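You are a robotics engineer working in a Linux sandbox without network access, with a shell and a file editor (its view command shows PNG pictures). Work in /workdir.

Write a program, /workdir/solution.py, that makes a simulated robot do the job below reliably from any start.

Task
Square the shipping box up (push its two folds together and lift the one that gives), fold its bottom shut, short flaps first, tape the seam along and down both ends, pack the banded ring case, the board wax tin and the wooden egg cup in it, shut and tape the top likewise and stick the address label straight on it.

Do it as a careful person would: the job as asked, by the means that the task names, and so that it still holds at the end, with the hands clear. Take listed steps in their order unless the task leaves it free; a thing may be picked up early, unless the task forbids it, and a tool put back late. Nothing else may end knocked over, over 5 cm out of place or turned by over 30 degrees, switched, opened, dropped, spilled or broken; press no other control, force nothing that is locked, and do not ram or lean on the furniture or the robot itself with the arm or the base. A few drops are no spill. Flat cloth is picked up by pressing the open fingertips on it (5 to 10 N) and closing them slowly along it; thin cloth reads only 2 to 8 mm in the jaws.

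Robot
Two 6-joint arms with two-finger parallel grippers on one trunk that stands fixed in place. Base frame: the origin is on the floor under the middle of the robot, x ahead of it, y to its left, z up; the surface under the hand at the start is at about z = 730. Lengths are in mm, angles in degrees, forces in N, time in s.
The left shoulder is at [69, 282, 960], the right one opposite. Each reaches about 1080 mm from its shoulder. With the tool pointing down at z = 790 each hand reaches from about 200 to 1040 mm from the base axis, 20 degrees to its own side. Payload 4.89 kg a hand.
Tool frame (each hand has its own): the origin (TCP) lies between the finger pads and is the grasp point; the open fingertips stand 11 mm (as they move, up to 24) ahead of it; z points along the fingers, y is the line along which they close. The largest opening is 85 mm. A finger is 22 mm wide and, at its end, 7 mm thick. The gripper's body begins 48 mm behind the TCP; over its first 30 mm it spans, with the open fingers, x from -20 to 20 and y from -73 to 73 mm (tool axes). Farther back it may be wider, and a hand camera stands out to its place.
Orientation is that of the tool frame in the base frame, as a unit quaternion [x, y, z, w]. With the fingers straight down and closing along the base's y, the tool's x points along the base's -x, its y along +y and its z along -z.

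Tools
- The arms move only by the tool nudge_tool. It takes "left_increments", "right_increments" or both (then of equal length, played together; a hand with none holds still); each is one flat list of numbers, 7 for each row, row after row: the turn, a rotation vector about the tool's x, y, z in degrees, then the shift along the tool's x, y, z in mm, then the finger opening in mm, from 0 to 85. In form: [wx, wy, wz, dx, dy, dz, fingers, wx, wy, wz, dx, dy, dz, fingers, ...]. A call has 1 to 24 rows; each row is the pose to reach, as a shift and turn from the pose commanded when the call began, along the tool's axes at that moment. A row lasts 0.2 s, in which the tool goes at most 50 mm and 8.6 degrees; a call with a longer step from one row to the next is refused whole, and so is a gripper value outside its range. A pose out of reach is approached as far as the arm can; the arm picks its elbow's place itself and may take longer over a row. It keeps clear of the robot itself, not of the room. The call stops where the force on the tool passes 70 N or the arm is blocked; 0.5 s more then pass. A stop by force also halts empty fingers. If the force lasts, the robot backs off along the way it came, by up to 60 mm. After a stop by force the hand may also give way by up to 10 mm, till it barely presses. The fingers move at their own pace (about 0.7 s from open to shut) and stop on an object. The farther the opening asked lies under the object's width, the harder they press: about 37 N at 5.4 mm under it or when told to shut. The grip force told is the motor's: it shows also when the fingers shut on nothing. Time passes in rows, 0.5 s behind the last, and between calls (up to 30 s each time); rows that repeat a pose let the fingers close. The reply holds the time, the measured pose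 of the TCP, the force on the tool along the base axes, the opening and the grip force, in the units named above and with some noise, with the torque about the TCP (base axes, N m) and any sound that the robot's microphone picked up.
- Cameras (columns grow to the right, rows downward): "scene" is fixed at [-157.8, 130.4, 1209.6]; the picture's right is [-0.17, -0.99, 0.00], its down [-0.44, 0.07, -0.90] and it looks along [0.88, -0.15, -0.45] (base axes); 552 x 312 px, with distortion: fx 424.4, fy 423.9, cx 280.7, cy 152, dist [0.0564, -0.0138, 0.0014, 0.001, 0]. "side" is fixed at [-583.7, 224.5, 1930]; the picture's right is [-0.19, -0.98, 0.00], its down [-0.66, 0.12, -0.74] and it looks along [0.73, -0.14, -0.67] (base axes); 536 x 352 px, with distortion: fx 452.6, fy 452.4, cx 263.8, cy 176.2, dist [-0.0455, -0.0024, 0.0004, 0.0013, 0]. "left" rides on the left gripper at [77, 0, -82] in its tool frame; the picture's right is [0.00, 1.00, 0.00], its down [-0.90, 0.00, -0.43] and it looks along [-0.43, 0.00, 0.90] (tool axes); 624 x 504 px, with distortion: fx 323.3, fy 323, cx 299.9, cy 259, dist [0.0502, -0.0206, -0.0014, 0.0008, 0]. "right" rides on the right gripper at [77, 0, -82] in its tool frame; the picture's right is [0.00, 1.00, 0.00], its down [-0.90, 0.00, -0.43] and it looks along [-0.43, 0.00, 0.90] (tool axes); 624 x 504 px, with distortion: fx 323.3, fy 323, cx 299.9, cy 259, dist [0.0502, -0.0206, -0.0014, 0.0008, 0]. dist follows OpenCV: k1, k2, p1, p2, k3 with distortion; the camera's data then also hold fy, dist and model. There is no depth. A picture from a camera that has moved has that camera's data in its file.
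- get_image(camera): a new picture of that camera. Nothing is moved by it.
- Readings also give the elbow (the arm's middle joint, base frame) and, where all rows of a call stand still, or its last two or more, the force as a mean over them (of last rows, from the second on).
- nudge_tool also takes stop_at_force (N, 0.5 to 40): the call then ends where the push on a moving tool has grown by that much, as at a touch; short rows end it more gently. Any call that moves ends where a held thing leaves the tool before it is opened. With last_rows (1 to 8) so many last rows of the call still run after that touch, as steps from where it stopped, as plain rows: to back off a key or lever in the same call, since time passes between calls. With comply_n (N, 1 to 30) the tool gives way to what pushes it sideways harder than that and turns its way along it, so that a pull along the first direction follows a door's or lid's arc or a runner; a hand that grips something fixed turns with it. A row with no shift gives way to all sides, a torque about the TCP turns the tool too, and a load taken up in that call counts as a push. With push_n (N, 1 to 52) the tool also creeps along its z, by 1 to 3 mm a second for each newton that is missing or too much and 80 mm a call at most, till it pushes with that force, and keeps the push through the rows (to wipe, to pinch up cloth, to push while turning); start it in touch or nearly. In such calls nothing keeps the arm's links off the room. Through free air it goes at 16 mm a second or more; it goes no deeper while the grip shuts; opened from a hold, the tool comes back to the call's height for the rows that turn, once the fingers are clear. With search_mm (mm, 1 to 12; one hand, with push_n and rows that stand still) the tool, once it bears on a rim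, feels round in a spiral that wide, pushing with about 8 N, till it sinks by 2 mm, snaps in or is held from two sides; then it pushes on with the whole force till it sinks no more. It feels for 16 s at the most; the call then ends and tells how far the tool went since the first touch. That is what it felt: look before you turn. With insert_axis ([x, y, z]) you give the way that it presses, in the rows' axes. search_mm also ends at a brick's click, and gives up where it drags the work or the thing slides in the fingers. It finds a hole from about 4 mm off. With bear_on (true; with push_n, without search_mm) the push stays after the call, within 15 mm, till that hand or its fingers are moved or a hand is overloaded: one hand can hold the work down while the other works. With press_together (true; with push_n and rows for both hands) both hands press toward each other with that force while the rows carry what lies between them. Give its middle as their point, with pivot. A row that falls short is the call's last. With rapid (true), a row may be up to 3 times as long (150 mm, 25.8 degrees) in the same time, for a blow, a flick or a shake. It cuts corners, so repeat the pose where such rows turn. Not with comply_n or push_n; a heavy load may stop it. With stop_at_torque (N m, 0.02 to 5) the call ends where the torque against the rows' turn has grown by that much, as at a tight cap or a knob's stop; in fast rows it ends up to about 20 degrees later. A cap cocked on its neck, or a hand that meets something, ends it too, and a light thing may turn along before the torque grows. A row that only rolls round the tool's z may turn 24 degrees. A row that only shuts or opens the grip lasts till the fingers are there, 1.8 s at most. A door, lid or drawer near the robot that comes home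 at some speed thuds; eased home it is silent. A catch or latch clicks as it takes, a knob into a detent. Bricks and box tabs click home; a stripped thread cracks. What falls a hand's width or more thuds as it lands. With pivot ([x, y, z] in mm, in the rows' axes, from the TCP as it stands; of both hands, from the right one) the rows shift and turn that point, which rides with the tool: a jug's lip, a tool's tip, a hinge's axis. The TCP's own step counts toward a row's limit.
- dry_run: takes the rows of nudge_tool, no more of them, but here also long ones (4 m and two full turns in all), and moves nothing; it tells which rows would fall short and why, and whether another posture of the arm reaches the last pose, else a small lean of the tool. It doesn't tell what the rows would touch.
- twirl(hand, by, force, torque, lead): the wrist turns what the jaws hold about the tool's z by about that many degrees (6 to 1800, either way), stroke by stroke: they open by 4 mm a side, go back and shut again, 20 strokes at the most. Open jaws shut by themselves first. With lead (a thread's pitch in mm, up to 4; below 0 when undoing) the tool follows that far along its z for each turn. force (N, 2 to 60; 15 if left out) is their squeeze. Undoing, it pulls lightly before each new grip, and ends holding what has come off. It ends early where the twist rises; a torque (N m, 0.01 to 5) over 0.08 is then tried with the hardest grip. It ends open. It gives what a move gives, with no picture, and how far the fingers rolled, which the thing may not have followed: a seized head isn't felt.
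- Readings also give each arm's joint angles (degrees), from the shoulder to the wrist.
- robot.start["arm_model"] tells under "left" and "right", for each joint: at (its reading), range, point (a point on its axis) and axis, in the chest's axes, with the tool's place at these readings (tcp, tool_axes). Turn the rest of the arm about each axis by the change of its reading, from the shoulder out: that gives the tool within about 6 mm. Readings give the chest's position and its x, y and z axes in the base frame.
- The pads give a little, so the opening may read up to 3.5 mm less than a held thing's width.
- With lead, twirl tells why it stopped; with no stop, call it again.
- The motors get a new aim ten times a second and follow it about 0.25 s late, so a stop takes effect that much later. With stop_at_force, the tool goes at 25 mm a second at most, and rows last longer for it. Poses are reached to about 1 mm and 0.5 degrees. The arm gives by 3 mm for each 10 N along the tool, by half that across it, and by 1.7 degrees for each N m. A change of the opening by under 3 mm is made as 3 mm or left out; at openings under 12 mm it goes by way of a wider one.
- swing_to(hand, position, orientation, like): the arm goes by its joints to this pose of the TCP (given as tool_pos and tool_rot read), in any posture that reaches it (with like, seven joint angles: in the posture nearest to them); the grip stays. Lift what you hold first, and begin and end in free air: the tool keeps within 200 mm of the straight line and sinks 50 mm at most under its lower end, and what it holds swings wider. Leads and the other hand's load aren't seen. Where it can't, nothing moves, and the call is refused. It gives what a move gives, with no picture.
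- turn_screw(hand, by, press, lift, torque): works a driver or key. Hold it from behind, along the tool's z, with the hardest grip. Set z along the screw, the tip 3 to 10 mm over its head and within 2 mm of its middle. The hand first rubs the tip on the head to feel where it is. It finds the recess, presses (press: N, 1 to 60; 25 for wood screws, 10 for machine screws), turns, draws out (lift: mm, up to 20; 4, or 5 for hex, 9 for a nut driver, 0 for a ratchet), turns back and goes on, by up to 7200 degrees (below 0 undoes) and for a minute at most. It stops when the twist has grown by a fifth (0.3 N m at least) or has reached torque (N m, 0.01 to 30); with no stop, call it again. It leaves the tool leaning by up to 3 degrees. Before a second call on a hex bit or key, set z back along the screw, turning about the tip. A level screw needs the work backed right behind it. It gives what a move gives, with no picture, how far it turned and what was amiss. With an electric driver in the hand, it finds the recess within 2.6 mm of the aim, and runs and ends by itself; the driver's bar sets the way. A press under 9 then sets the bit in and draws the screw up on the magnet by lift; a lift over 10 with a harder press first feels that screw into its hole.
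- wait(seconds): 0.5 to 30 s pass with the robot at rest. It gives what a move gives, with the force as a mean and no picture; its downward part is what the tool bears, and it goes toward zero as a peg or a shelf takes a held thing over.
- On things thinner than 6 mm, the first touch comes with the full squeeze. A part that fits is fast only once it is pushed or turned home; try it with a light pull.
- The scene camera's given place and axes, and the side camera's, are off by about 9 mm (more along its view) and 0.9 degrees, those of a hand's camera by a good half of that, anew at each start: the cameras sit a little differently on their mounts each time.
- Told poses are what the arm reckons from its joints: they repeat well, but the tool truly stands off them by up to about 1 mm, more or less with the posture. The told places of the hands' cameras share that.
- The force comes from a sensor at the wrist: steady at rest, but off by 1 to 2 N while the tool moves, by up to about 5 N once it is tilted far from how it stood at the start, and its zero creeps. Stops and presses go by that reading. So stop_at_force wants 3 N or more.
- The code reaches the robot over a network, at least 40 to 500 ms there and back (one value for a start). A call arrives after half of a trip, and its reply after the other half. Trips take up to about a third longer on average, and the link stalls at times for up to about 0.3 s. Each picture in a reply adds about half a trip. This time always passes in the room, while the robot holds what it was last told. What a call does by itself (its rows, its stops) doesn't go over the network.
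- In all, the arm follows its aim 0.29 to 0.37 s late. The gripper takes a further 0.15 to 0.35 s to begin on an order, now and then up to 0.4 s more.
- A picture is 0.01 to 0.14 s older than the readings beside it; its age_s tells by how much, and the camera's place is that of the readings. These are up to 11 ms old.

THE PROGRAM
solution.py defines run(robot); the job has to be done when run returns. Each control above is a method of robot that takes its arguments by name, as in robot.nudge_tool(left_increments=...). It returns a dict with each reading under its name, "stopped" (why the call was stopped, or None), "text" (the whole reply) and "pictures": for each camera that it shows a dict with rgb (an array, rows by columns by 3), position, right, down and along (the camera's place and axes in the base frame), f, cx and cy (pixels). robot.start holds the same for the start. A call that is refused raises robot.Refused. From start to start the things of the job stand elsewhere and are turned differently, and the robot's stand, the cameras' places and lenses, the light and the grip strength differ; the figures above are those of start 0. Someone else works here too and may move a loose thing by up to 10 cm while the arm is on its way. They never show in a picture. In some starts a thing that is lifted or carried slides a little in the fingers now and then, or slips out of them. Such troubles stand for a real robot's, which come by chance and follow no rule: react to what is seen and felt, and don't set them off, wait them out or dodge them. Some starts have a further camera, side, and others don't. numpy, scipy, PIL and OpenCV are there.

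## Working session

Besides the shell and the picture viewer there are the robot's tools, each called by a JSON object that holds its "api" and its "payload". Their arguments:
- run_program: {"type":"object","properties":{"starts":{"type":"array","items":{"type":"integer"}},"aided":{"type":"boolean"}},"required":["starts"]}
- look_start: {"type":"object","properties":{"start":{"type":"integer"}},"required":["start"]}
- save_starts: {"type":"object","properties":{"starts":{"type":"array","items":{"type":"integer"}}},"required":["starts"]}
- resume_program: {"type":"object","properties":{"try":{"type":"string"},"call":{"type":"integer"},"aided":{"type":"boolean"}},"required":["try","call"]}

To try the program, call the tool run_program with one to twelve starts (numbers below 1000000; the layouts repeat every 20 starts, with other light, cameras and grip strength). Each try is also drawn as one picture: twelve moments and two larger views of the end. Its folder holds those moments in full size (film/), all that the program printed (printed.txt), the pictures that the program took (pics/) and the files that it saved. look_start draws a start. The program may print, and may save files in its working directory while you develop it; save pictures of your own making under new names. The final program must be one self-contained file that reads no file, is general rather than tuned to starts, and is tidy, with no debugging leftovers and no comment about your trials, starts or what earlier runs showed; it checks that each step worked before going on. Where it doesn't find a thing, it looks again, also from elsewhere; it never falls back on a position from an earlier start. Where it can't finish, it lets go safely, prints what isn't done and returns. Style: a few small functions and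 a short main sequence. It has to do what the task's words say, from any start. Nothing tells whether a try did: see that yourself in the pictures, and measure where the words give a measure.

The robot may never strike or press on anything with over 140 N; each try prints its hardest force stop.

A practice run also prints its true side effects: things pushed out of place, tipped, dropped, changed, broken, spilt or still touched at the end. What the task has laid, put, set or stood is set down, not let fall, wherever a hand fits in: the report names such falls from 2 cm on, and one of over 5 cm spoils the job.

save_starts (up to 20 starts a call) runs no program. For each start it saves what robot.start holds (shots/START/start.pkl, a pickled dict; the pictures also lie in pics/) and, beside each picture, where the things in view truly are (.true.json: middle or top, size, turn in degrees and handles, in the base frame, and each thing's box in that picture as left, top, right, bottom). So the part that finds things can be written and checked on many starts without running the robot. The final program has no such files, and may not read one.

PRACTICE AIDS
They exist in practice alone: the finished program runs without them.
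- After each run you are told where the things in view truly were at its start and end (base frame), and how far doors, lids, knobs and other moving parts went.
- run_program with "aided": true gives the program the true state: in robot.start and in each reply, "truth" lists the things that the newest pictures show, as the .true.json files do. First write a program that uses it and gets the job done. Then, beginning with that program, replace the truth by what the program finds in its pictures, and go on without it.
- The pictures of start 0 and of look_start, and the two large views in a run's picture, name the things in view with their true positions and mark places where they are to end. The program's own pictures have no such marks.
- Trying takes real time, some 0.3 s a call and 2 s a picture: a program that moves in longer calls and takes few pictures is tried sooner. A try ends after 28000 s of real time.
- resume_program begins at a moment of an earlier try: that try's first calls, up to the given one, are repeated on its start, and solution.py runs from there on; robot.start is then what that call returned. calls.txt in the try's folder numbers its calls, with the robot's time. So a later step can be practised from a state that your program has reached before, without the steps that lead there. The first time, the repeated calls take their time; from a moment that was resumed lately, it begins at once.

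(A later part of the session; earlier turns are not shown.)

View /workdir/tmp/a.png

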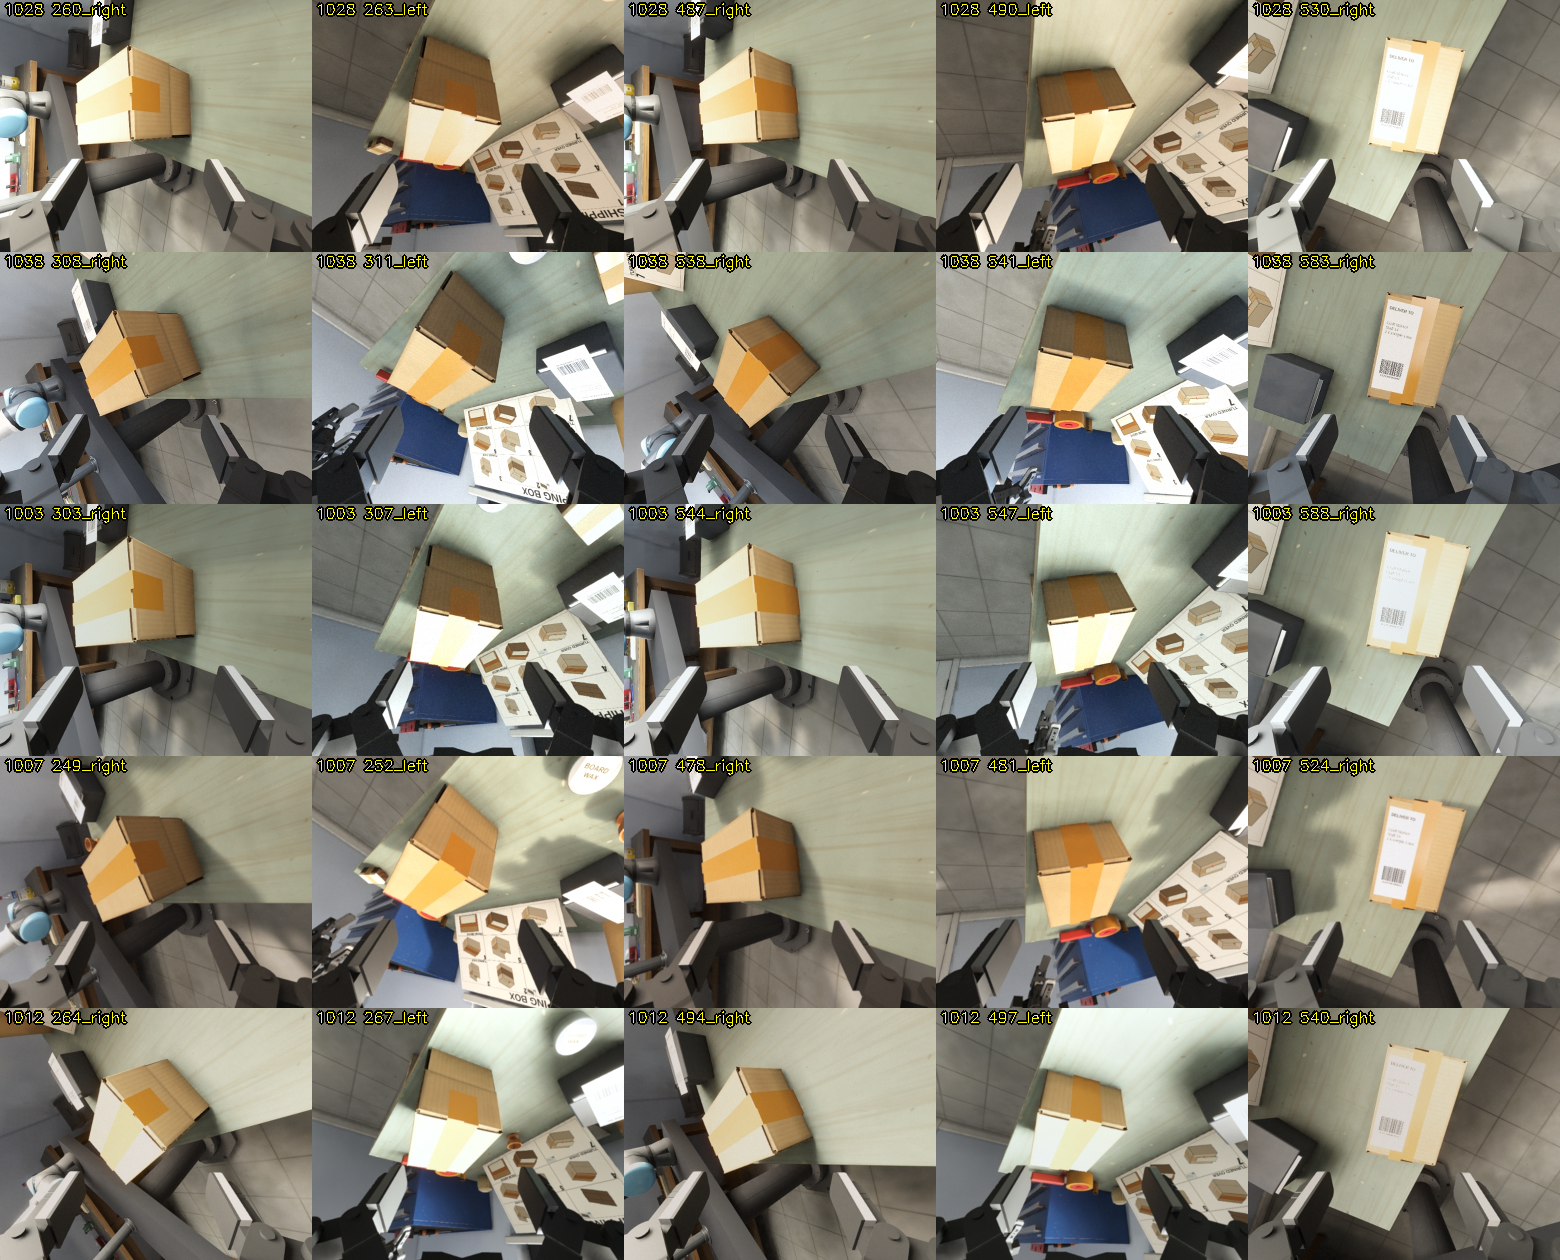

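View /workdir/tmp/b.png

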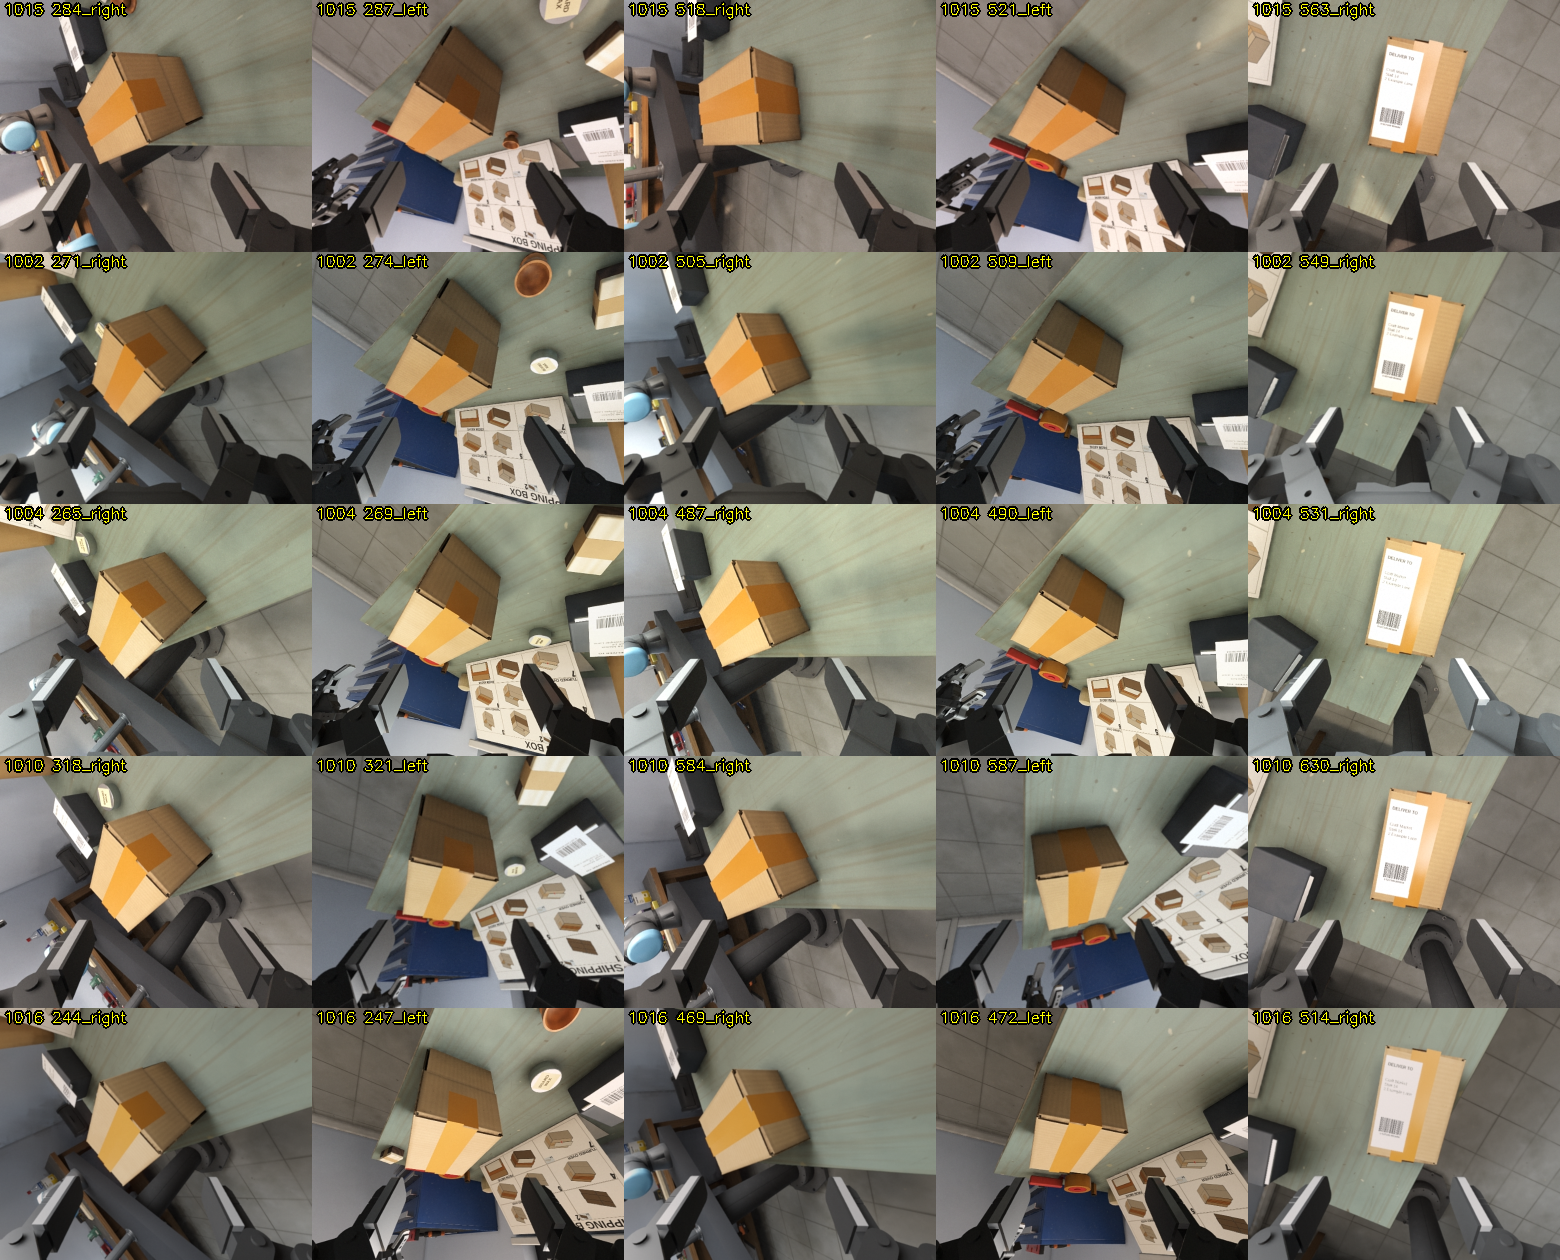

